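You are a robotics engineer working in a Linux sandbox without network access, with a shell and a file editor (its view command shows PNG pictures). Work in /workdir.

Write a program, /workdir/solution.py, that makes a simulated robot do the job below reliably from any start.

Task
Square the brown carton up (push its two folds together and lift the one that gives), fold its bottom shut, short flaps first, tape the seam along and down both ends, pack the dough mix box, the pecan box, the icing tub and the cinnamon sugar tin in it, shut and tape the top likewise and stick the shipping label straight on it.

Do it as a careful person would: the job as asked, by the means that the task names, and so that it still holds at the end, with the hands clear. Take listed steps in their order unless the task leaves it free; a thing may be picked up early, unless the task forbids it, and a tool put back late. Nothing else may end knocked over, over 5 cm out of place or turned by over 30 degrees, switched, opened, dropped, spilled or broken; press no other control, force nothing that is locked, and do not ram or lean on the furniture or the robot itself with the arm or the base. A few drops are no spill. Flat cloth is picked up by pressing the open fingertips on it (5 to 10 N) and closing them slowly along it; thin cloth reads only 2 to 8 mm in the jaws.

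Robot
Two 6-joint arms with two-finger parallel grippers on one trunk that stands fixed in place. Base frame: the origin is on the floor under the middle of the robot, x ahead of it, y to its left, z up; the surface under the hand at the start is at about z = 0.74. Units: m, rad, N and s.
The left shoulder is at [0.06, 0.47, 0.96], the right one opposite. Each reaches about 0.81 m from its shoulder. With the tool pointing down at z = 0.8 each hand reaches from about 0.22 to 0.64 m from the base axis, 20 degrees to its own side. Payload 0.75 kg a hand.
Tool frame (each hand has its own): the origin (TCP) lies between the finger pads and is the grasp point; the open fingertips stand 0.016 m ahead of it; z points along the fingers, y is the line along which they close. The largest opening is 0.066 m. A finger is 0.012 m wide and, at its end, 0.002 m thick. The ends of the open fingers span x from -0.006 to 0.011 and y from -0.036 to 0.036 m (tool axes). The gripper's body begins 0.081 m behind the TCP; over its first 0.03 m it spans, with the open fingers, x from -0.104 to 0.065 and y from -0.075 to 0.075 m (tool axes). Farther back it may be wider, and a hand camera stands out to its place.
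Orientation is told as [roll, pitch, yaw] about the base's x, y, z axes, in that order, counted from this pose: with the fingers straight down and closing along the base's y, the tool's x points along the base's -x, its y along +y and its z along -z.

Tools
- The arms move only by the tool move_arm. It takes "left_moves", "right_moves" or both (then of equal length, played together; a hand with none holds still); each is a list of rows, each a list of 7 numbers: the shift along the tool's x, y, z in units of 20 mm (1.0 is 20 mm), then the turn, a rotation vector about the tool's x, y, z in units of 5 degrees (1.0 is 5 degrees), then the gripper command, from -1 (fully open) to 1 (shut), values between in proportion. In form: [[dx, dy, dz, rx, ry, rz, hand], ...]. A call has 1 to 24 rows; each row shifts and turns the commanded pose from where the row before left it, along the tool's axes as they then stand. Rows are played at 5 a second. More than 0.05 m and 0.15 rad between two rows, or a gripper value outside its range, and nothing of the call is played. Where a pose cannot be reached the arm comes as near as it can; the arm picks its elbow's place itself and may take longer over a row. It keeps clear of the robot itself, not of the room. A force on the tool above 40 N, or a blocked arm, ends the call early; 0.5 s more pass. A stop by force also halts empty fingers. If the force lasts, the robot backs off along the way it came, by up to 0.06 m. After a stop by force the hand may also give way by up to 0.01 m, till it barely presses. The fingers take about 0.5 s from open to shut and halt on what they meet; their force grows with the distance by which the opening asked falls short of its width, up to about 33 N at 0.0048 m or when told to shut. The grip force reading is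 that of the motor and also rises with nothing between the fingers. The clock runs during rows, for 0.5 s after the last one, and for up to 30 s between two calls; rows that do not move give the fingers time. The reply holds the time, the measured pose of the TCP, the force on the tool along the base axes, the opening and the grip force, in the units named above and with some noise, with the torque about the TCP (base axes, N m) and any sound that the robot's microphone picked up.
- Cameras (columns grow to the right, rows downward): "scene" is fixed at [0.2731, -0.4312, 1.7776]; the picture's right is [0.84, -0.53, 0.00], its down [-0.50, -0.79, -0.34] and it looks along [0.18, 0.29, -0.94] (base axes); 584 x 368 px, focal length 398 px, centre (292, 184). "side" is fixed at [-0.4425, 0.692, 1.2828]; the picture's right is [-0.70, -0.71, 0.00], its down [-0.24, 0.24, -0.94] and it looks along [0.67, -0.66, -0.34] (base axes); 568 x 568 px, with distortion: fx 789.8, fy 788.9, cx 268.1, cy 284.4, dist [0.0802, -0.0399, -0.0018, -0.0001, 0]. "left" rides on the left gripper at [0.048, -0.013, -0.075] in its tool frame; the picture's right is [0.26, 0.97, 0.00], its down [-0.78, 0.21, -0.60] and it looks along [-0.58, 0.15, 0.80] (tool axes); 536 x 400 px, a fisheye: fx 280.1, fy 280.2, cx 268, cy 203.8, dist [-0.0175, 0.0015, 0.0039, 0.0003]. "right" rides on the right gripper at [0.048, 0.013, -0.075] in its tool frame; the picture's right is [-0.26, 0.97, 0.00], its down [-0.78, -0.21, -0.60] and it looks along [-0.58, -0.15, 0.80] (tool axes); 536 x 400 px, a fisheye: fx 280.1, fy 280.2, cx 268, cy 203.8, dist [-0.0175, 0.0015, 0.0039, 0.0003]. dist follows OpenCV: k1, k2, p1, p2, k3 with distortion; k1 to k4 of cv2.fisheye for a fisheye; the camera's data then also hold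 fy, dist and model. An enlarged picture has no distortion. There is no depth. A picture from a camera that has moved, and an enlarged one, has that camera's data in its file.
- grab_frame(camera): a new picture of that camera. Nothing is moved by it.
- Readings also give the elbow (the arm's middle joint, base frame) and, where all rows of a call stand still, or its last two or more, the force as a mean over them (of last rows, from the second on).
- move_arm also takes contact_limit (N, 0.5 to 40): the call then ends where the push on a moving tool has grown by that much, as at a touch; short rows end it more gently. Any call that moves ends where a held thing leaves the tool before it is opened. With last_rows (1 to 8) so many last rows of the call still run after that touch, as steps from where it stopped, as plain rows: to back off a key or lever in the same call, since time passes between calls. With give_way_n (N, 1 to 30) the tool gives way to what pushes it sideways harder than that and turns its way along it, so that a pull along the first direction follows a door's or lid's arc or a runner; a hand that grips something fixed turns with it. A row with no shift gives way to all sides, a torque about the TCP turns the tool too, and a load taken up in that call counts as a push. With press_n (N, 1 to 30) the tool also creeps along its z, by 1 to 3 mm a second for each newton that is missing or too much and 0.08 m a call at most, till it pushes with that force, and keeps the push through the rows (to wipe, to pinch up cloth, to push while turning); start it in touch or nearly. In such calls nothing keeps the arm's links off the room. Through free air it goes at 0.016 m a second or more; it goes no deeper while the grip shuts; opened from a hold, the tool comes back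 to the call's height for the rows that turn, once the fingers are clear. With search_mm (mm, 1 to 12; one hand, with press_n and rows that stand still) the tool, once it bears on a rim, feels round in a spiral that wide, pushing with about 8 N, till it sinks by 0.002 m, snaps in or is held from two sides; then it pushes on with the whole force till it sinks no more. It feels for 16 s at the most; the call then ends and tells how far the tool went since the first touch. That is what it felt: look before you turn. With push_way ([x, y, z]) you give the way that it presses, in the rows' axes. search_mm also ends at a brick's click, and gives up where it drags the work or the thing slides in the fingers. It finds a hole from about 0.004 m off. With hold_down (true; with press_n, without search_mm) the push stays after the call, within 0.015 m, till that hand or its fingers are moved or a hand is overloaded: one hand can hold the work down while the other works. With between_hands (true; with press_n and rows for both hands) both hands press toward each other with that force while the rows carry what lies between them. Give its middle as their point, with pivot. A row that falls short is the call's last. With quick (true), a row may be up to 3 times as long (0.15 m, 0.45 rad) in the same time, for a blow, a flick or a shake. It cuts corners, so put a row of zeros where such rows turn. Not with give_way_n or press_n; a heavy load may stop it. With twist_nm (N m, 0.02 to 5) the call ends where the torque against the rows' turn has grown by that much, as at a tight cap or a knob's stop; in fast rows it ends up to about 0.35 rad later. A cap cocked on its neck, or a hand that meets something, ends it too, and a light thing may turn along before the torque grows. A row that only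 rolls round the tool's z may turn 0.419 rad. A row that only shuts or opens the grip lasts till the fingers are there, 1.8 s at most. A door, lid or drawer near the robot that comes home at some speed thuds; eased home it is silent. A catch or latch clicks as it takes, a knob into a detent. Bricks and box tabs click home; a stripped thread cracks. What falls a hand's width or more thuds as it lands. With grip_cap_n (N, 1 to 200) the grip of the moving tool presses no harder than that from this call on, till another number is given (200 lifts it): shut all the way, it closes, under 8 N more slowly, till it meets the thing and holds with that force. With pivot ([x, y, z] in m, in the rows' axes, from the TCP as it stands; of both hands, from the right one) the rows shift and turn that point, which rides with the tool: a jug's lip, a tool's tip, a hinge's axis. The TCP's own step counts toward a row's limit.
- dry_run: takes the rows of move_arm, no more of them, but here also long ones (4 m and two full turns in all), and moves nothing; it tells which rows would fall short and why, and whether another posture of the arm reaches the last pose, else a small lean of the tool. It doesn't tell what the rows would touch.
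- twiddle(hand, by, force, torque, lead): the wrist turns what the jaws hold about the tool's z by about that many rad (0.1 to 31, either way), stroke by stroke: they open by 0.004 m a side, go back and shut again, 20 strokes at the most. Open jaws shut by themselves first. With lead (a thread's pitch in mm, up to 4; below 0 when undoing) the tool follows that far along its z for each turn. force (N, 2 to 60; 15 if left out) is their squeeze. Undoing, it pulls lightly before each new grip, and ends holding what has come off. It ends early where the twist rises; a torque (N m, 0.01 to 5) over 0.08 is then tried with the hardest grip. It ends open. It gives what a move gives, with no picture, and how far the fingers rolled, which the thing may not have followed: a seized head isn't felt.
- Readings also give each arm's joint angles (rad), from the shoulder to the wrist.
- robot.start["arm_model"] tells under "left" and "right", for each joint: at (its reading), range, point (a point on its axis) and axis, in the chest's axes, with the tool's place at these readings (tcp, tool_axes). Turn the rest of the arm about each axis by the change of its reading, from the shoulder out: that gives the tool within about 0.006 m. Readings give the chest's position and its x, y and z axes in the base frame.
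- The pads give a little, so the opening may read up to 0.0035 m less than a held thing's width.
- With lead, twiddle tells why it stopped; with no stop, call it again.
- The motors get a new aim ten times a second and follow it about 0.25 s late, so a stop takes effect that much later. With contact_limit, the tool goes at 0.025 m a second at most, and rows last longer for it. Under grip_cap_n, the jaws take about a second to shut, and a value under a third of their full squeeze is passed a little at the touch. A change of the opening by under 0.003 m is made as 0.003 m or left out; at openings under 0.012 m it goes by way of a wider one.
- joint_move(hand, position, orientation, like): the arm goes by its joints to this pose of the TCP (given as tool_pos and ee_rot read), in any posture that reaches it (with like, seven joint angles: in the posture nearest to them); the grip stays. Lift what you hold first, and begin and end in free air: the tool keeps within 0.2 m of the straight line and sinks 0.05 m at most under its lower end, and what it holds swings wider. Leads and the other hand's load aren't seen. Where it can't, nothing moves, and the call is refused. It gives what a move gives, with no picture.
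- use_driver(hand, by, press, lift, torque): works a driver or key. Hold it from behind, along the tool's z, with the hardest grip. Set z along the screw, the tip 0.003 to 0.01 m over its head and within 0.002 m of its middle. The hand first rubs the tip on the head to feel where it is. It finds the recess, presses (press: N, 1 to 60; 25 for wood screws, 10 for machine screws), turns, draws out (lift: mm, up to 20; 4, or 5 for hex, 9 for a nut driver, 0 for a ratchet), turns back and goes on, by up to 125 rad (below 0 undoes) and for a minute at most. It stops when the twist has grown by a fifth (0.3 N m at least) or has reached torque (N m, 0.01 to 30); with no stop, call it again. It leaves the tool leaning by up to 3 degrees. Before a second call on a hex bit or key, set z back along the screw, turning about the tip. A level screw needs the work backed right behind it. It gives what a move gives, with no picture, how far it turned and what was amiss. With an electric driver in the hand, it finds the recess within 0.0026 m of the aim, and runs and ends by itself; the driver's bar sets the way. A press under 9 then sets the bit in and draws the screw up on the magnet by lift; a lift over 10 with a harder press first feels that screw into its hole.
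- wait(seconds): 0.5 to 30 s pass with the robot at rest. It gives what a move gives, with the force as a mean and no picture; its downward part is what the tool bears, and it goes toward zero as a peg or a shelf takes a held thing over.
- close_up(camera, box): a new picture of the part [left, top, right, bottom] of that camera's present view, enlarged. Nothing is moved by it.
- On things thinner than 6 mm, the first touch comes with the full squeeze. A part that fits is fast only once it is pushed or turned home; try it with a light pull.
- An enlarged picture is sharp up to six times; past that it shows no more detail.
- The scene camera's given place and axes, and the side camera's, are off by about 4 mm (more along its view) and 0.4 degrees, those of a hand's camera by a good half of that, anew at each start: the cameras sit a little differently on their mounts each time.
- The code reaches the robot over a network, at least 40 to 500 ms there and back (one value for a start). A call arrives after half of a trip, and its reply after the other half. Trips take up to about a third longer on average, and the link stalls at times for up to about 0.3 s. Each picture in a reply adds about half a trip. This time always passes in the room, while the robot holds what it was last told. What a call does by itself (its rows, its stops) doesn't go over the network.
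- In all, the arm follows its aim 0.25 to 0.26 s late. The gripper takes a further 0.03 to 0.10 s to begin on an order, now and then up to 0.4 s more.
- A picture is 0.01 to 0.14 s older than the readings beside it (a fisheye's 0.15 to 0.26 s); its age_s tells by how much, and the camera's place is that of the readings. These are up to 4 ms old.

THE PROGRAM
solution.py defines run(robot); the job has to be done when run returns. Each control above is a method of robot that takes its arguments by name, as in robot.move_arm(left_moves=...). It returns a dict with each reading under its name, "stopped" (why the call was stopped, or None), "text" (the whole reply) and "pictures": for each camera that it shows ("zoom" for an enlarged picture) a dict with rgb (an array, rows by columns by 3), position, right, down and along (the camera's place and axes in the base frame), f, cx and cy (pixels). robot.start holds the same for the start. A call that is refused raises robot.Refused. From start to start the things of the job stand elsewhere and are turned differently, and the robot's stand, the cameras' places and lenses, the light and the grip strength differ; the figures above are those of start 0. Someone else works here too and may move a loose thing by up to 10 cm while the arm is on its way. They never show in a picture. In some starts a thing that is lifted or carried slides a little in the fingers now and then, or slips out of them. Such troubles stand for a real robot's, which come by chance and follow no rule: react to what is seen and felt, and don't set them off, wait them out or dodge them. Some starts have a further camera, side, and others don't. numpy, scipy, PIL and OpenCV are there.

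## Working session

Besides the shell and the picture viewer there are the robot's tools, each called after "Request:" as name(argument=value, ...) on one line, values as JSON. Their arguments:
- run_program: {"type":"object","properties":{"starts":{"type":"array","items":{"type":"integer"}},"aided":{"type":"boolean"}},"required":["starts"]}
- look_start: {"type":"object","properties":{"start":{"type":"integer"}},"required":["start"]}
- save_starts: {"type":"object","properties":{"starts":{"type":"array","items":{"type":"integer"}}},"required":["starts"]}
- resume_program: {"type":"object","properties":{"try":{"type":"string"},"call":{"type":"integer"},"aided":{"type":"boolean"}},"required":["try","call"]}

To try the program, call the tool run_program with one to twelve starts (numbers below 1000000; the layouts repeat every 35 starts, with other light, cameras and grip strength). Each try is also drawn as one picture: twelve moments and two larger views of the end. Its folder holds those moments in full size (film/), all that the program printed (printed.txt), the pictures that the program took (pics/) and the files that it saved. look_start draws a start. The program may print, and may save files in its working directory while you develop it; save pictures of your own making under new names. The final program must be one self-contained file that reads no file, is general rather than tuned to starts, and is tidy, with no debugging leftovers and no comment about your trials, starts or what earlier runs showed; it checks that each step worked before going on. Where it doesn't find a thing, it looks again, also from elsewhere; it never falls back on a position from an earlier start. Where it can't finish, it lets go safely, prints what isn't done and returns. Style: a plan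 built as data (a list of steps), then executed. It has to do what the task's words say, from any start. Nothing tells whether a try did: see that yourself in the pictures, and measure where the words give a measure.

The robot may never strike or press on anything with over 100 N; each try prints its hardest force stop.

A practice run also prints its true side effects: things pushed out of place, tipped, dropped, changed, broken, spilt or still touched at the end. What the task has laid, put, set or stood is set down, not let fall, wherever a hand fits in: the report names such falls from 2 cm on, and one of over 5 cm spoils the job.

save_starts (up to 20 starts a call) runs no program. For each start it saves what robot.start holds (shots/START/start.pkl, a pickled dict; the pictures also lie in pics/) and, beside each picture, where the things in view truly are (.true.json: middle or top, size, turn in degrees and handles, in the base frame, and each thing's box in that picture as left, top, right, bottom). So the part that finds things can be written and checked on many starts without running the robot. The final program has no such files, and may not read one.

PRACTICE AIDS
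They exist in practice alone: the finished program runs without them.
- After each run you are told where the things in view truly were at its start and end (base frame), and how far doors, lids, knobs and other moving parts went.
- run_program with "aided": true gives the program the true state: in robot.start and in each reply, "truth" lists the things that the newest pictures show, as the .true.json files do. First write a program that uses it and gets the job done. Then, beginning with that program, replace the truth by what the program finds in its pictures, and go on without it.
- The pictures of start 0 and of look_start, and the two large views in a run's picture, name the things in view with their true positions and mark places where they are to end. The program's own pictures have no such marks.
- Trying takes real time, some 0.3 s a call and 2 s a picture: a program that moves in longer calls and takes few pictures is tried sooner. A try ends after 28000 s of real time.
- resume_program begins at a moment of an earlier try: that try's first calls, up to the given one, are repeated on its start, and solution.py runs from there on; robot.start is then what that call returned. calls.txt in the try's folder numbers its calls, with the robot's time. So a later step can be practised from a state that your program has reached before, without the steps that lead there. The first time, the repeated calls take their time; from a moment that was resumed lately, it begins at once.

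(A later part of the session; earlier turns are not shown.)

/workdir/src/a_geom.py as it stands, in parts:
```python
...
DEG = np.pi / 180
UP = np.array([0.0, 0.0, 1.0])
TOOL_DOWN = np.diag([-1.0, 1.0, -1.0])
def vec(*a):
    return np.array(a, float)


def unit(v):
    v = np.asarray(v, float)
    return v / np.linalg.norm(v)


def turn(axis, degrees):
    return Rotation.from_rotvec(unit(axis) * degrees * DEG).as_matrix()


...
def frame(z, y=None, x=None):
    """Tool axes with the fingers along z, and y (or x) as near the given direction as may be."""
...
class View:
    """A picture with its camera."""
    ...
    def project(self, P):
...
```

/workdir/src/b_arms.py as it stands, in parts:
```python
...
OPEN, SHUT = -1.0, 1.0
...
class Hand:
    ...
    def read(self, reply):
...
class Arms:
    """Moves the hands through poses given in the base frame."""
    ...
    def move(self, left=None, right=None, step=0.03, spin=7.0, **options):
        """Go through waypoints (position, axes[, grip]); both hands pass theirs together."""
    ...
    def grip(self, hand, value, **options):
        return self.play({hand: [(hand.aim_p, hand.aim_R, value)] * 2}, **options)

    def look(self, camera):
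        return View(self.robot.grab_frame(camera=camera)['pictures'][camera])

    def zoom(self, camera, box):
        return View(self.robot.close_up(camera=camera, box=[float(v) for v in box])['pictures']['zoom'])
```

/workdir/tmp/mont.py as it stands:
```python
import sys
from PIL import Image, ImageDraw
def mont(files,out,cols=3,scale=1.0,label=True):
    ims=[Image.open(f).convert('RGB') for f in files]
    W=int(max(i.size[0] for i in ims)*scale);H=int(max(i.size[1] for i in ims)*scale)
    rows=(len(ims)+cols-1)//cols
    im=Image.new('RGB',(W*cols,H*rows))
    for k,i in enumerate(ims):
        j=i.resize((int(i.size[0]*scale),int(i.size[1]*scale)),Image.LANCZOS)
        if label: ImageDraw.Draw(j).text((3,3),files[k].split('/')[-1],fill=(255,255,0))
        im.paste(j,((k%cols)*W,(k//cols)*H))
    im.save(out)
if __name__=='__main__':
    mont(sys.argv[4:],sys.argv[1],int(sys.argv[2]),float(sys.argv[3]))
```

View /workdir/tmp/a.png

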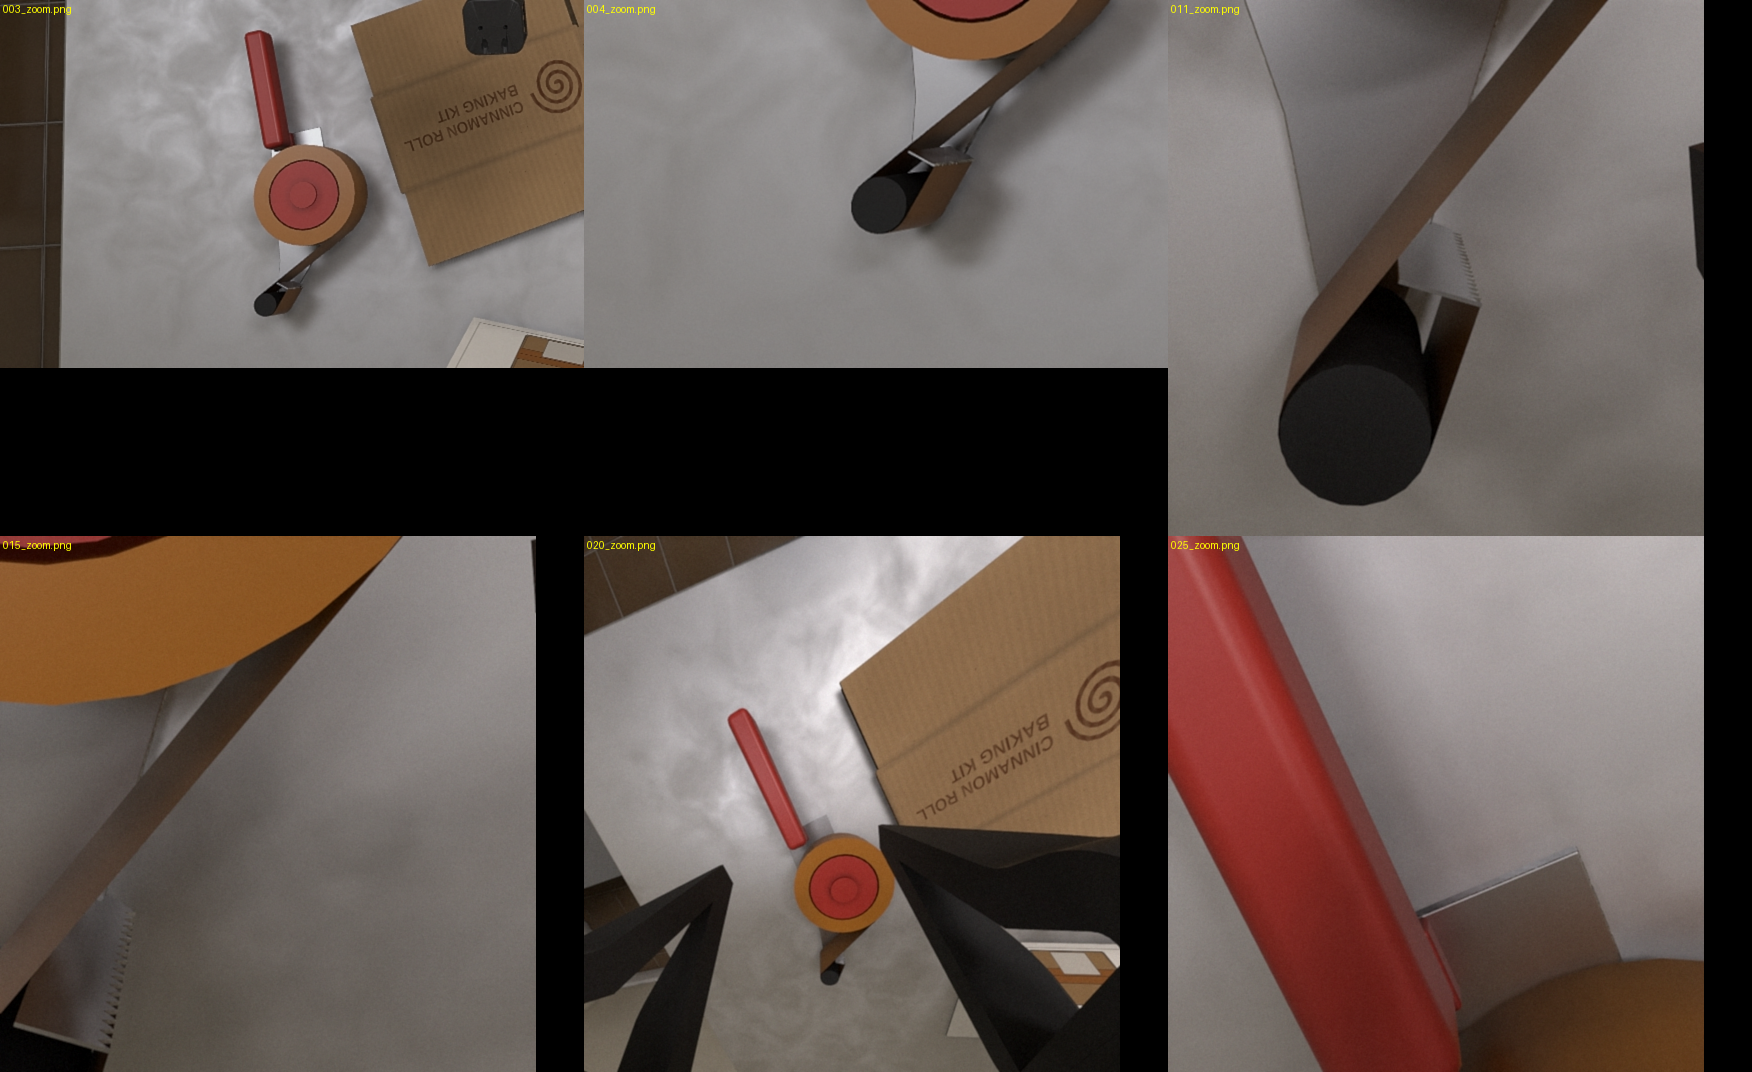

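```bash
cd /workdir; cat > tmp/util.py <<'E'
import sys,json,glob,os
exec(open('/workdir/src/a_geom.py').read())
from PIL import Image
np.set_printoptions(precision=4, suppress=True, linewidth=200)
def load(f):
    d=json.load(open(f.replace('.png','.json'))); d['rgb']=np.array(Image.open(f).convert('RGB')); return View(d)
def rect(v,c,yaw,z,xr,yr,res,grid=0.02):
    xs=np.arange(xr[0],xr[1],res); ys=np.arange(yr[1],yr[0],-res)
    X,Y=np.meshgrid(xs,ys); P=np.stack([X,Y,0*X],-1)@turn(UP,yaw).T+vec(c[0],c[1],z)
    uv=v.project(P).astype(np.float32)
    im=cv2.remap(v.rgb,uv[...,0],uv[...,1],cv2.INTER_CUBIC)
    if grid:
        o=im.copy()
        for g in np.arange(-1,1,grid):
            i=int(round((g-xr[0])/res)); j=int(round((yr[1]-g)/res))
            if 0<=i<im.shape[1]: o[:,i]=(0,255,255); cv2.putText(o,'%d'%round(g*1000),(i+2,12),0,0.4,(255,255,0))
            if 0<=j<im.shape[0]: o[j]=(0,255,255); cv2.putText(o,'%d'%round(g*1000),(2,j-2),0,0.4,(255,255,0))
        im=cv2.addWeighted(im,0.4,o,0.6,0)
    return im
def last(): return sorted(glob.glob('/workdir/runs/*'))[-1]
E
python3 - <<'E'
exec(open('/workdir/tmp/util.py').read())
d=last()
a=rect(load(d+'/pics/003_zoom.png'),(0.477,-0.598),10,0.793,(-0.18,0.18),(-0.09,0.09),0.0003)
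b=rect(load(d+'/pics/004_zoom.png'),(0.477,-0.598),10,0.793,(0.06,0.18),(-0.07,0.02),0.00015,0.01)
Image.fromarray(np.hstack([a[:600],b[:600]])).save('/workdir/tmp/a.png')
E
```

```text
(no output)
```

View /workdir/tmp/a.png

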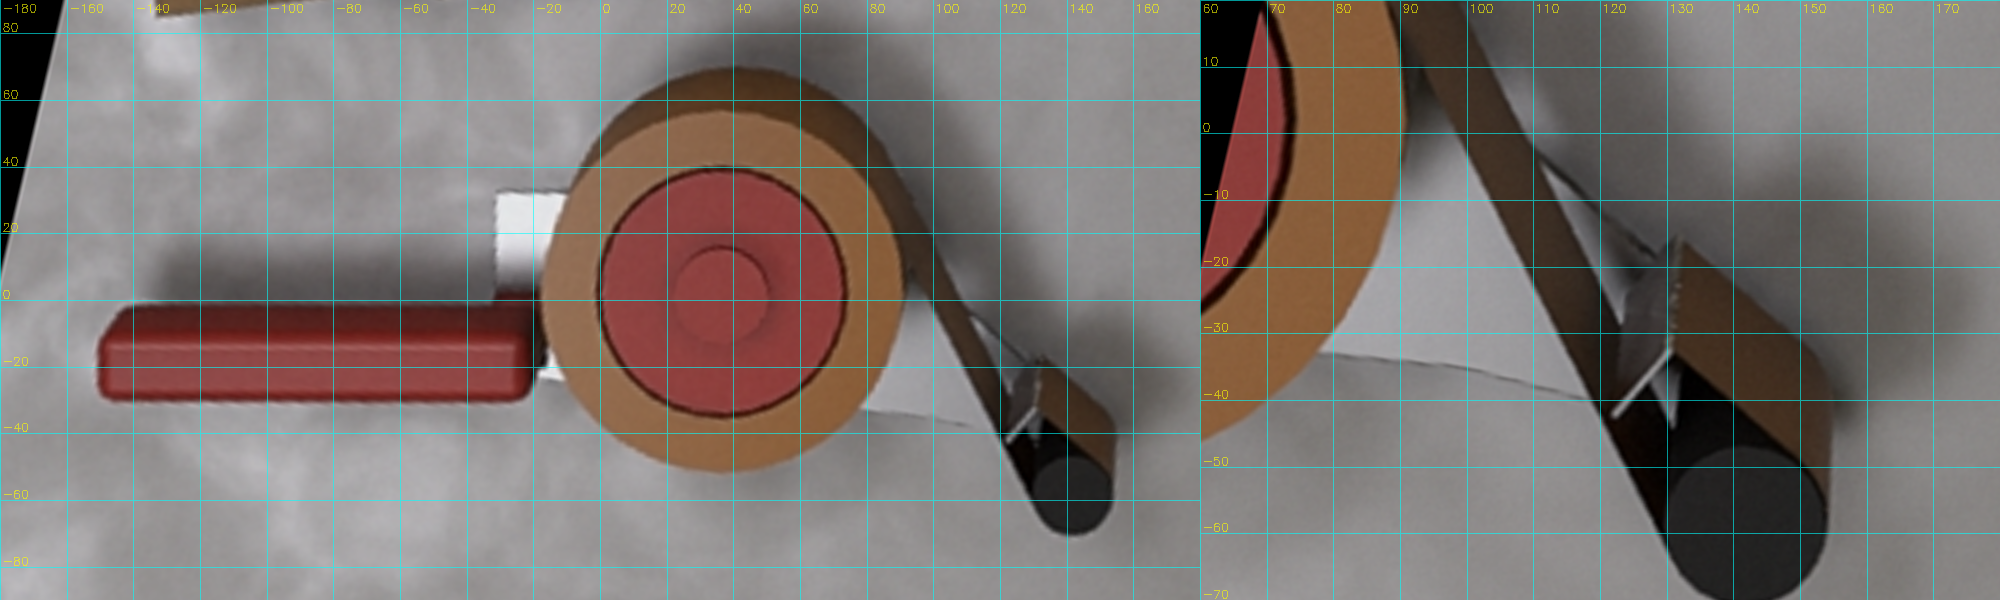

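```bash
cd /workdir
cat > src/dev.py <<'E'


np.set_printoptions(precision=4, suppress=True, linewidth=200)
LOG=open('log.txt','a')
def log(*a):
    print(*a,file=LOG,flush=True)
def truth(r,name):
    for t in r.get('truth',[]):
        if t['name']==name: return t
def zoom_at(A,cam,view,P,half):
    u,v=view.project(P); H,W=view.rgb.shape[:2]
    hw=half; hh=half*H/W
    u=np.clip(u,hw,W-hw); v=np.clip(v,hh,H-hh)
    return A.zoom(cam,[u-hw,v-hh,u+hw,v+hh])
def brief(r):
    o=[]
    for t in r.get('truth',[]):
        n=t['name']
        if n=='brown carton': o.append(f"BOX{t['centre']} yaw{t['yaw']} tilt{t['tilt']}")
        elif 'now' in t: o.append(''.join(w[0] if w!='back' else 'K' for w in n.split()[2:])+'=%g'%t['now'])
        elif 'gun' in n: o.append(f"GUN{t['centre']} yaw{t['yaw']} tilt{t['tilt']}")
        elif 'tape' in n: o.append(str(t))
    return ' '.join(sorted(o))
def state(A,tag):
    s=f"{tag} t={A.reply['t']} "
    for h in (A.left,A.right):
        s+=f"| {h.name[0]} p={np.round(h.p*1000).astype(int)} e={np.round((h.p-h.aim_p)*1000).astype(int)} F={np.round(h.force).astype(int)} w={h.width*1000:.1f} "
    log(s,A.reply['stopped'] or '',[l for l in A.reply['text'].split('\n') if 'sound' in l or 'short' in l or 'heard' in l] or '')
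    log('     ',brief(A.reply))
def snap(A,tag,cams=('side',)):
    for c in cams:
        r=A.robot.grab_frame(camera=c)
    log('  snap',tag,brief(r))
    return r
E
cat > src/exp3.py <<'E'
def run(robot):
    A=Arms(robot); L,R=A.left,A.right
    t=truth(robot.start,'brown carton'); c=np.array(t['centre']); c[2]=0.74
    u=turn(UP,t['yaw'])@vec(-1,0,0); v=np.cross(u,UP)
    def P(a,b,w): return c+a*u+b*v+w*UP
    def tool(tilt,s):  # fingers leaning towards s*u
        return frame(-UP*np.cos(tilt*DEG)+s*u*np.sin(tilt*DEG),x=-s*u)
    RL=tool(30,-1); RR=tool(35,1)
    def tip(p,Rt,g=SHUT): return (p-Rt[:,2]*0.016,Rt,g)
    A.move(left=tip(P(0.135,0,0.2),RL),right=tip(P(-0.305,0,0.2),RR)); state(A,'above')
    A.move(left=tip(P(0.135,0,0.03),RL),right=tip(P(-0.305,0,0.03),RR)); state(A,'near')
    snap(A,'near',('side','left','right','scene'))
    A.move(left=tip(P(0.135,0,0.0),RL),right=tip(P(-0.305,0,0.0),RR),step=0.01); state(A,'down')
    snap(A,'down',('side','left','right'))
    A.move(left=tip(P(0.124,0,0.0),RL),right=tip(P(-0.275,0,0.0),RR),step=0.005); state(A,'push')
    snap(A,'push',('side','left','right'))
    for g in (8,15,25,40,55,70,85):
        A.move(right=tip(P(-0.12-0.16*np.cos(g*DEG),0,0.16*np.sin(g*DEG)),RR),step=0.008); state(A,'g%d'%g)
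        snap(A,'g%d'%g)
    A.move(right=tip(P(-0.2,0,0.2),RR),step=0.01); state(A,'back')
    snap(A,'back')
    robot.wait(seconds=10)
    snap(A,'waited',('side','scene'))
E
cat src/a_geom.py src/b_arms.py src/dev.py src/exp3.py > solution.py
```

```text
(no output)
```

Request:
run_program(starts=[11], aided=true)

```text
start 11: the program ran to its end; ended at 33 s after 33 calls; force stops 0; side effects: kit carton left is still touched; kit sugar is still touched; picture: runs/007_start11/film.png
truly, at the start (base frame, m): brown carton middle [0.41, -0.135, 0.742], turned -90.0 degrees; dough mix box middle [0.417, 0.149, 0.779], turned -82.0 degrees; brown carton inside top [0.36, -0.135, 0.828], turned -90.0 degrees; pecan box middle [0.333, 0.046, 0.771], turned -82.0 degrees; icing tub middle [0.326, 0.166, 0.774], turned -85.0 degrees; cinnamon sugar tin middle [0.427, 0.034, 0.78], turned -85.0 degrees; shipping label middle [0.514, 0.11, 0.815], turned -90.0 degrees; packing board middle [0.375, 0.102, 0.742], turned -85.0 degrees; label feeder middle [0.54, 0.11, 0.777], turned -90.0 degrees; brown carton left bottom flap middle [0.315, -0.1, 0.749], turned to 0.0 degrees (shut 90.0, open 0.0); brown carton left wall middle [0.41, -0.1, 0.749], turned to 2.0 degrees (shut 90.0, open 0.0); brown carton front bottom flap middle [0.311, -0.135, 0.742], turned to 0.0 degrees (shut 90.0, open 0.0); brown carton left top flap middle [0.505, -0.1, 0.749], turned to 0.0 degrees (shut 90.0, open 0.0); brown carton back bottom flap middle [0.311, -0.305, 0.752], turned to 0.0 degrees (shut 90.0, open 0.0); brown carton front top flap middle [0.509, -0.135, 0.742], turned to 0.0 degrees (shut 90.0, open 0.0); brown carton right bottom flap middle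 [0.315, -0.34, 0.745], turned to -0.0 degrees (shut 90.0, open 0.0)
truly, at the end (base frame, m): brown carton middle [0.411, -0.125, 0.744], turned -91.0 degrees; dough mix box middle [0.417, 0.15, 0.779], turned -82.0 degrees; brown carton inside top [0.362, -0.125, 0.832], turned -91.0 degrees; pecan box middle [0.333, 0.047, 0.771], turned -82.0 degrees; icing tub middle [0.325, 0.167, 0.774], turned -85.0 degrees; cinnamon sugar tin middle [0.444, 0.057, 0.767], turned -34.0 degrees; shipping label middle [0.514, 0.11, 0.815], turned -90.0 degrees; brown carton left wall middle [0.412, -0.09, 0.752], turned to 2.0 degrees (shut 90.0, open 0.0); packing board middle [0.375, 0.103, 0.742], turned -85.0 degrees; brown carton left bottom flap middle [0.317, -0.088, 0.753], turned to 0.0 degrees (shut 90.0, open 0.0); brown carton left top flap middle [0.507, -0.092, 0.751], turned to -0.0 degrees (shut 90.0, open 0.0); brown carton front bottom flap middle [0.312, -0.123, 0.746], turned to 0.1 degrees (shut 90.0, open 0.0); brown carton front top flap middle [0.51, -0.127, 0.743], turned to 0.4 degrees (shut 90.0, open 0.0); label feeder middle [0.54, 0.11, 0.777], turned -90.0 degrees; brown carton back wall middle [0.407, -0.295, 0.752], turned to 178.0 degrees (shut 90.0, open 0.0); brown carton right wall middle [0.406, -0.33, 0.745], turned to 2.0 degrees (shut 90.0, open 0.0)
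truly, parts that move: brown carton left bottom flap turns from 90 (shut) to 0 (open) degrees: 0 at the start, 0 to 0 on the way, 0 at the end; brown carton left wall turns from 90 (shut) to 0 (open) degrees: 2 at the start, 2 to 2 on the way, 2 at the end; brown carton front bottom flap turns from 90 (shut) to 0 (open) degrees: 0 at the start, 0 to 0.1 on the way, 0.1 at the end; brown carton left top flap turns from 90 (shut) to 0 (open) degrees: 0 at the start, 0 to 0 on the way, -0 at the end; brown carton back bottom flap turns from 90 (shut) to 0 (open) degrees: 0 at the start, 0 to 0 on the way, 0 at the end; brown carton front top flap turns from 90 (shut) to 0 (open) degrees: 0 at the start, 0 to 0.4 on the way, 0.4 at the end; brown carton right bottom flap turns from 90 (shut) to 0 (open) degrees: -0 at the start, -0 to -0 on the way, 0 at the end; brown carton right wall turns from 90 (shut) to 0 (open) degrees: 2 at the start, 2 to 2 on the way, 2 at the end
```

```bash
cd /workdir; d=$(ls -d runs/* | tail -1); cat $d/log.txt; python3 tmp/mont.py tmp/a.png 4 0.7 $(ls $d/pics/*side.png | tail -12)
```

```text
above t=3.4 | l p=[410  10 954] e=[0 2 1] F=[-10  10  -2] w=0.0 | r p=[ 408 -446  950] e=[-2  3 -3] F=[-8  2  0] w=0.0   
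      BOX[0.41, -0.135, 0.742] yaw-90.0 tilt0 GUN[0.43, -0.56, 0.769] yaw10.0 tilt0 Kw=178 lbf=0 ltf=0 lw=2 rtf=-0 rw=2
near t=5.3 | l p=[406  -4 798] e=[ -4 -12  14] F=[-1 -1  3] w=0.0 | r p=[ 410 -446  784] e=[0 3 1] F=[ 0 -1  4] w=0.0   
      BOX[0.41, -0.135, 0.742] yaw-90.0 tilt0 GUN[0.43, -0.56, 0.769] yaw10.0 tilt0 Kw=178 lbf=0 ltf=0 lw=2 rbf=-0 rtf=-0 rw=2
  snap near BOX[0.41, -0.135, 0.742] yaw-90.0 tilt0 GUN[0.43, -0.56, 0.769] yaw10.0 tilt0 Kw=178 lbf=0 ltf=0 lw=2 rbf=-0 rtf=-0 rw=2
down t=6.8 | l p=[409  -4 774] e=[ -1 -12  20] F=[-6  4 15] w=0.0 | r p=[ 411 -440  766] e=[ 1  9 13] F=[-15   2  32] w=0.0   
      BOX[0.41, -0.135, 0.742] yaw-90.0 tilt0 GUN[0.433, -0.559, 0.772] yaw10.0 tilt9 Kw=178 lbf=0 ltf=0 lw=2 rbf=-0 rtf=-0 rw=2
  snap down BOX[0.41, -0.135, 0.742] yaw-90.0 tilt0 GUN[0.433, -0.559, 0.772] yaw10.0 tilt9 Kw=178 lbf=0 ltf=0 lw=2 rbf=-0 rtf=-0 rw=2
push t=8.8 | l p=[412 -10 769] e=[ 2 -7 16] F=[-7  7 13] w=0.0 | r p=[ 415 -414  760] e=[5 6 7] F=[ 3 -1  8] w=0.0   
      BOX[0.41, -0.125, 0.745] yaw-90.0 tilt2 GUN[0.432, -0.537, 0.793] yaw7.0 tilt33 Kw=178 lbf=0 ltf=0 lw=2 rbf=0 rtf=0 rw=2
  snap push BOX[0.41, -0.125, 0.746] yaw-90.0 tilt2 GUN[0.441, -0.568, 0.772] yaw9.0 tilt3 Kw=178 lbf=0 ltf=0 lw=2 rbf=0 rtf=0 rw=2
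g8 t=10.2 | l p=[412 -10 769] e=[ 2 -7 15] F=[-6  5 11] w=0.0 | r p=[ 409 -415  769] e=[-1  7 -7] F=[ 8  0 -8] w=0.0   
      BOX[0.411, -0.125, 0.744] yaw-91.0 tilt1 GUN[0.442, -0.571, 0.769] yaw10.0 tilt0 Kw=178 lbf=0 ltf=0 lw=2 rbf=0 rtf=0 rw=2
  snap g8 BOX[0.411, -0.125, 0.744] yaw-91.0 tilt1 GUN[0.442, -0.571, 0.769] yaw10.0 tilt0 Kw=178 lbf=0 ltf=0 lw=2 rbf=0 rtf=0 rw=2
g15 t=11.5 | l p=[412 -10 769] e=[ 2 -7 15] F=[-5  5 10] w=0.0 | r p=[ 410 -416  788] e=[ 0  3 -7] F=[ 9 -1 -8] w=0.0   
      BOX[0.411, -0.125, 0.744] yaw-91.0 tilt1 GUN[0.442, -0.571, 0.769] yaw10.0 tilt0 Kw=178 ftf=0 lbf=0 ltf=0 lw=2 rtf=0 rw=2
  snap g15 BOX[0.411, -0.125, 0.744] yaw-91.0 tilt1 GUN[0.442, -0.571, 0.769] yaw10.0 tilt0 Kw=178 ftf=0 lbf=0 ltf=0 lw=2 rtf=0 rw=2
g25 t=12.9 | l p=[412 -10 769] e=[ 2 -7 15] F=[-5  3 10] w=0.0 | r p=[ 409 -407  814] e=[-1  2 -7] F=[ 7 -1 -6] w=0.0   
      BOX[0.411, -0.125, 0.744] yaw-91.0 tilt1 Kw=178 fbf=0 ftf=0 lbf=0 ltf=0 lw=2 rtf=0 rw=2
  snap g25 BOX[0.411, -0.125, 0.744] yaw-91.0 tilt1 Kw=178 fbf=0 ftf=0 lbf=0 ltf=0 lw=2 rtf=0 rw=2
g40 t=14.7 | l p=[412 -10 768] e=[ 2 -7 14] F=[-4  2  9] w=0.0 | r p=[ 407 -385  848] e=[-3  2 -7] F=[ 2  0 -8] w=0.0   
      BOX[0.411, -0.125, 0.744] yaw-91.0 tilt1 Kw=178 fbf=0 ftf=-0 lbf=0 ltf=0 lw=2 rtf=0 rw=2
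  snap g40 BOX[0.411, -0.125, 0.744] yaw-91.0 tilt1 Kw=178 fbf=0 ftf=-0 lbf=0 ltf=0 lw=2 rtf=0 rw=2
g55 t=16.6 | l p=[412 -10 768] e=[ 2 -7 14] F=[-3  3  9] w=0.0 | r p=[ 406 -355  876] e=[-4  1 -8] F=[ 0  0 -7] w=0.0   
      BOX[0.411, -0.125, 0.744] yaw-91.0 tilt1 Kw=178 fbf=0 ftf=-0 lbf=0 ltf=0 lw=2 rtf=0 rw=2
  snap g55 BOX[0.411, -0.125, 0.744] yaw-91.0 tilt1 Kw=178 fbf=0 ftf=-0 lbf=0 ltf=0 lw=2 rtf=0 rw=2
g70 t=18.4 | l p=[412 -10 768] e=[ 2 -7 14] F=[-3  2  9] w=0.0 | r p=[ 405 -318  895] e=[-5  1 -8] F=[ 2 -1 -5] w=0.0   
      BOX[0.411, -0.125, 0.744] yaw-91.0 tilt1 Kw=178 fbf=0 ftf=-0 lbf=0 ltf=0 lw=2 rw=2
  snap g70 BOX[0.411, -0.125, 0.744] yaw-91.0 tilt1 Kw=178 fbf=0 ftf=-0 lbf=0 ltf=0 lw=2 rw=2
g85 t=20.3 | l p=[412 -10 767] e=[ 2 -7 13] F=[-2  2  9] w=0.0 | r p=[ 406 -279  905] e=[-4 -1 -7] F=[ 0 -1 -5] w=0.0   
      BOX[0.411, -0.125, 0.744] yaw-91.0 tilt1 Kw=178 fbf=0 ftf=-0 lbf=0 ltf=0 lw=2 rw=2
  snap g85 BOX[0.411, -0.125, 0.744] yaw-91.0 tilt1 Kw=178 fbf=0 ftf=-0 lbf=0 ltf=0 lw=2 rw=2
back t=22.5 | l p=[412 -10 767] e=[ 2 -7 13] F=[-3  1  8] w=0.0 | r p=[ 406 -342  944] e=[ -4   2 -10] F=[ 1  1 -7] w=0.0   
      BOX[0.411, -0.125, 0.744] yaw-91.0 tilt1 Kw=178 fbf=0.1 ftf=0 lbf=0 ltf=0 lw=2 rw=2
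  snap back BOX[0.411, -0.125, 0.744] yaw-91.0 tilt1 Kw=178 fbf=0.1 ftf=0 lbf=0 ltf=0 lw=2 rw=2
  snap waited BOX[0.411, -0.125, 0.744] yaw-91.0 tilt1 Kw=178 fbf=0.1 ftf=0.4 lbf=0 ltf=-0 lw=2 rw=2
```

View /workdir/tmp/a.png

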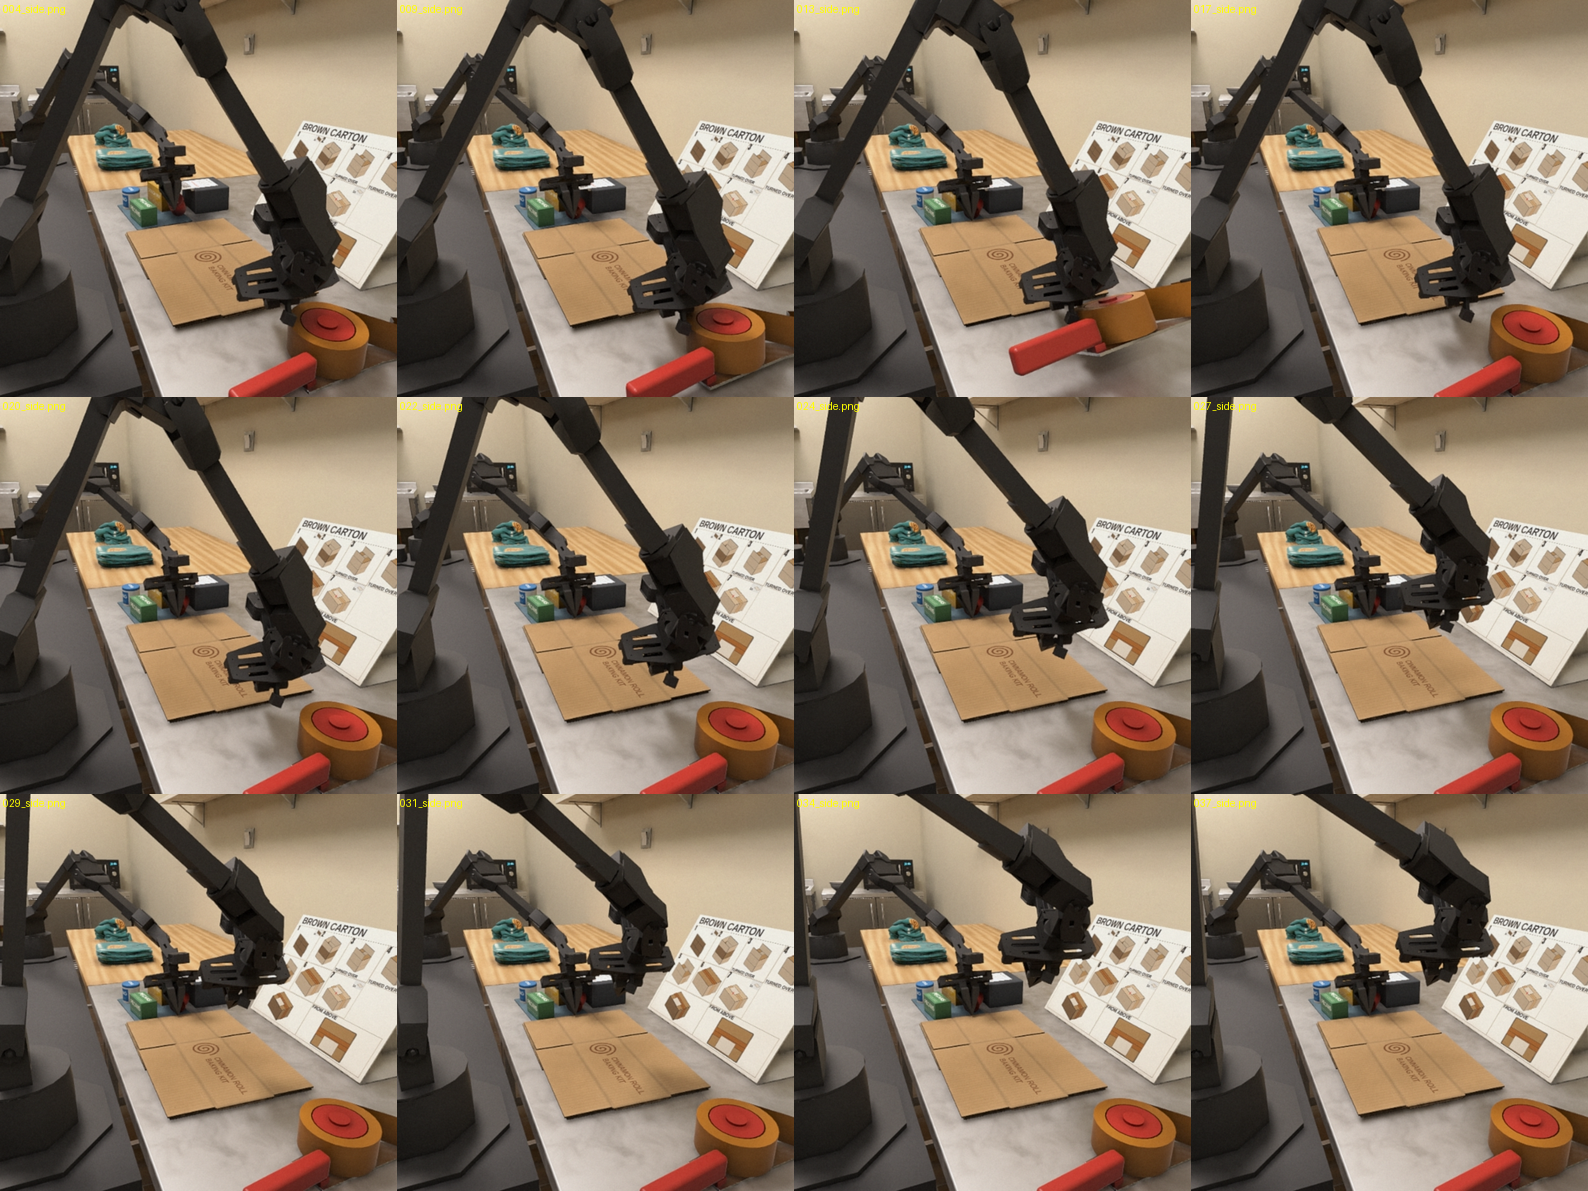

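```bash
cd /workdir; pip list 2>/dev/null | head -40
cat > src/exp4.py <<'E'
def run(robot):
    A=Arms(robot); L,R=A.left,A.right
    v=View(robot.start['pictures']['side'])
    P=vec(0.42,-0.3,0.95)
    d=P-v.p; d[2]=0; d=unit(d)
    A.move(left=(vec(0.3,0.5,1.0),TOOL_DOWN))
    import pickle
    out=[]
    for Rt,g in [(frame(-UP,x=-d),OPEN),(frame(-UP,x=-d),SHUT),(frame(-UP,y=d),SHUT)]:
        A.move(right=(P,Rt,g)); A.grip(R,g); A.grip(R,g)
        state(A,'x')
        for c,h in [(P+UP*0.09,284),(P+UP*0.04,130)]:
            z=zoom_at(A,'side',v,c,h)
        out.append((R.p,R.R))
        A.look('right')
    pickle.dump(out,open('poses.pkl','wb'))
E
cat src/a_geom.py src/b_arms.py src/dev.py src/exp4.py > solution.py
```

```text
(no output)
```

Request:
run_program(starts=[4], aided=true)

```text
start 4: the program ran to its end; ended at 21 s after 19 calls; force stops 0; side effects: none; picture: runs/008_start4/film.png
truly, at the start (base frame, m): brown carton middle [0.435, -0.012, 0.742], turned -91.0 degrees; dough mix box middle [0.462, 0.276, 0.779], turned -95.0 degrees; brown carton inside top [0.385, -0.012, 0.828], turned -91.0 degrees; pecan box middle [0.358, 0.195, 0.771], turned -95.0 degrees; icing tub middle [0.376, 0.313, 0.774], turned -98.0 degrees; cinnamon sugar tin middle [0.446, 0.162, 0.78], turned -98.0 degrees; shipping label middle [0.577, 0.268, 0.815], turned -74.0 degrees; brown carton back bottom flap middle [0.334, -0.181, 0.752], turned to 0.0 degrees (shut 90.0, open 0.0); brown carton front bottom flap middle [0.336, -0.011, 0.742], turned to 0.0 degrees (shut 90.0, open 0.0); brown carton left bottom flap middle [0.34, 0.024, 0.749], turned to 0.0 degrees (shut 90.0, open 0.0); brown carton back wall middle [0.433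, -0.182, 0.752], turned to 178.0 degrees (shut 90.0, open 0.0); brown carton right bottom flap middle [0.338, -0.216, 0.745], turned to -0.0 degrees (shut 90.0, open 0.0); brown carton left wall middle [0.435, 0.023, 0.749], turned to 2.0 degrees (shut 90.0, open 0.0); brown carton right wall middle [0.433, -0.218, 0.745], turned to 2.0 degrees (shut 90.0, open 0.0); brown carton back top flap middle [0.532, -0.183, 0.752], turned to 0.0 degrees (shut 90.0, open 0.0); brown carton front top flap middle [0.534, -0.014, 0.742], turned to 0.0 degrees (shut 90.0, open 0.0)
truly, at the end (base frame, m): brown carton middle [0.435, -0.012, 0.742], turned -91.0 degrees; dough mix box middle [0.462, 0.276, 0.779], turned -95.0 degrees; brown carton inside top [0.385, -0.012, 0.828], turned -91.0 degrees; pecan box middle [0.358, 0.195, 0.771], turned -95.0 degrees; icing tub middle [0.376, 0.313, 0.774], turned -98.0 degrees; cinnamon sugar tin middle [0.446, 0.162, 0.78], turned -98.0 degrees; shipping label middle [0.577, 0.268, 0.815], turned -74.0 degrees; brown carton right wall middle [0.433, -0.218, 0.745], turned to 2.0 degrees (shut 90.0, open 0.0); brown carton back wall middle [0.433, -0.182, 0.752], turned to 178.0 degrees (shut 90.0, open 0.0); brown carton right bottom flap middle [0.338, -0.216, 0.745], turned to -0.0 degrees (shut 90.0, open 0.0); brown carton back bottom flap middle [0.334, -0.181, 0.752], turned to 0.0 degrees (shut 90.0, open 0.0); brown carton right top flap middle [0.528, -0.219, 0.745], turned to -0.0 degrees (shut 90.0, open 0.0); red tape gun middle [0.487, -0.436, 0.769], turned -3.0 degrees; brown carton back top flap middle [0.532, -0.183, 0.752], turned to 0.0 degrees (shut 90.0, open 0.0); brown carton front bottom flap middle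 [0.336, -0.011, 0.742], turned to 0.0 degrees (shut 90.0, open 0.0); brown carton front top flap middle [0.534, -0.014, 0.742], turned to 0.0 degrees (shut 90.0, open 0.0)
truly, parts that move: brown carton back bottom flap turns from 90 (shut) to 0 (open) degrees: 0 at the start, 0 to 0 on the way, 0 at the end; brown carton front bottom flap turns from 90 (shut) to 0 (open) degrees: 0 at the start, 0 to 0 on the way, 0 at the end; brown carton left bottom flap turns from 90 (shut) to 0 (open) degrees: 0 at the start, 0 to 0 on the way, 0 at the end; brown carton back wall turns from 90 (shut) to 0 (open) degrees: 178 at the start, 178 to 178 on the way, 178 at the end; brown carton right bottom flap turns from 90 (shut) to 0 (open) degrees: -0 at the start, -0 to -0 on the way, -0 at the end; brown carton left wall turns from 90 (shut) to 0 (open) degrees: 2 at the start, 2 to 2 on the way, 2 at the end; brown carton right wall turns from 90 (shut) to 0 (open) degrees: 2 at the start, 2 to 2 on the way, 2 at the end; brown carton back top flap turns from 90 (shut) to 0 (open) degrees: 0 at the start, 0 to 0 on the way, 0 at the end
```

```bash
cd /workdir; python3 - <<'E'
exec(open('/workdir/tmp/util.py').read())
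import pickle
d=last(); poses=pickle.load(open(d+'/poses.pkl','rb')); zs=sorted(glob.glob(d+'/pics/*zoom.png'))
ims=[]
for k,(p,R) in enumerate(poses):
    v=load(zs[2*k]); res=0.0004
    a=np.arange(-0.12,0.12,res); b=np.arange(-0.24,0.03,res)
    Aa,B=np.meshgrid(a,b)
    P=p+Aa[...,None]*R[:,1 if k<2 else 0]+B[...,None]*R[:,2]
    uv=v.project(P).astype(np.float32); im=cv2.remap(v.rgb,uv[...,0],uv[...,1],cv2.INTER_CUBIC)
    im=(255*(im/255.)**0.6).astype(np.uint8); o=im.copy()
    for g in np.arange(-0.3,0.3,0.02):
        i=int(round((g-a[0])/res)); j=int(round((g-b[0])/res))
        if 0<=i<im.shape[1]: o[:,i]=(0,255,255); cv2.putText(o,'%d'%round(g*1000),(i+2,12),0,0.4,(255,0,0))
        if 0<=j<im.shape[0]: o[j]=(0,255,255); cv2.putText(o,'%d'%round(g*1000),(2,j-2),0,0.4,(255,0,0))
    ims.append(cv2.addWeighted(im,0.5,o,0.5,0))
Image.fromarray(np.hstack(ims)).save('/workdir/tmp/a.png')
E
```

```text
(no output)
```

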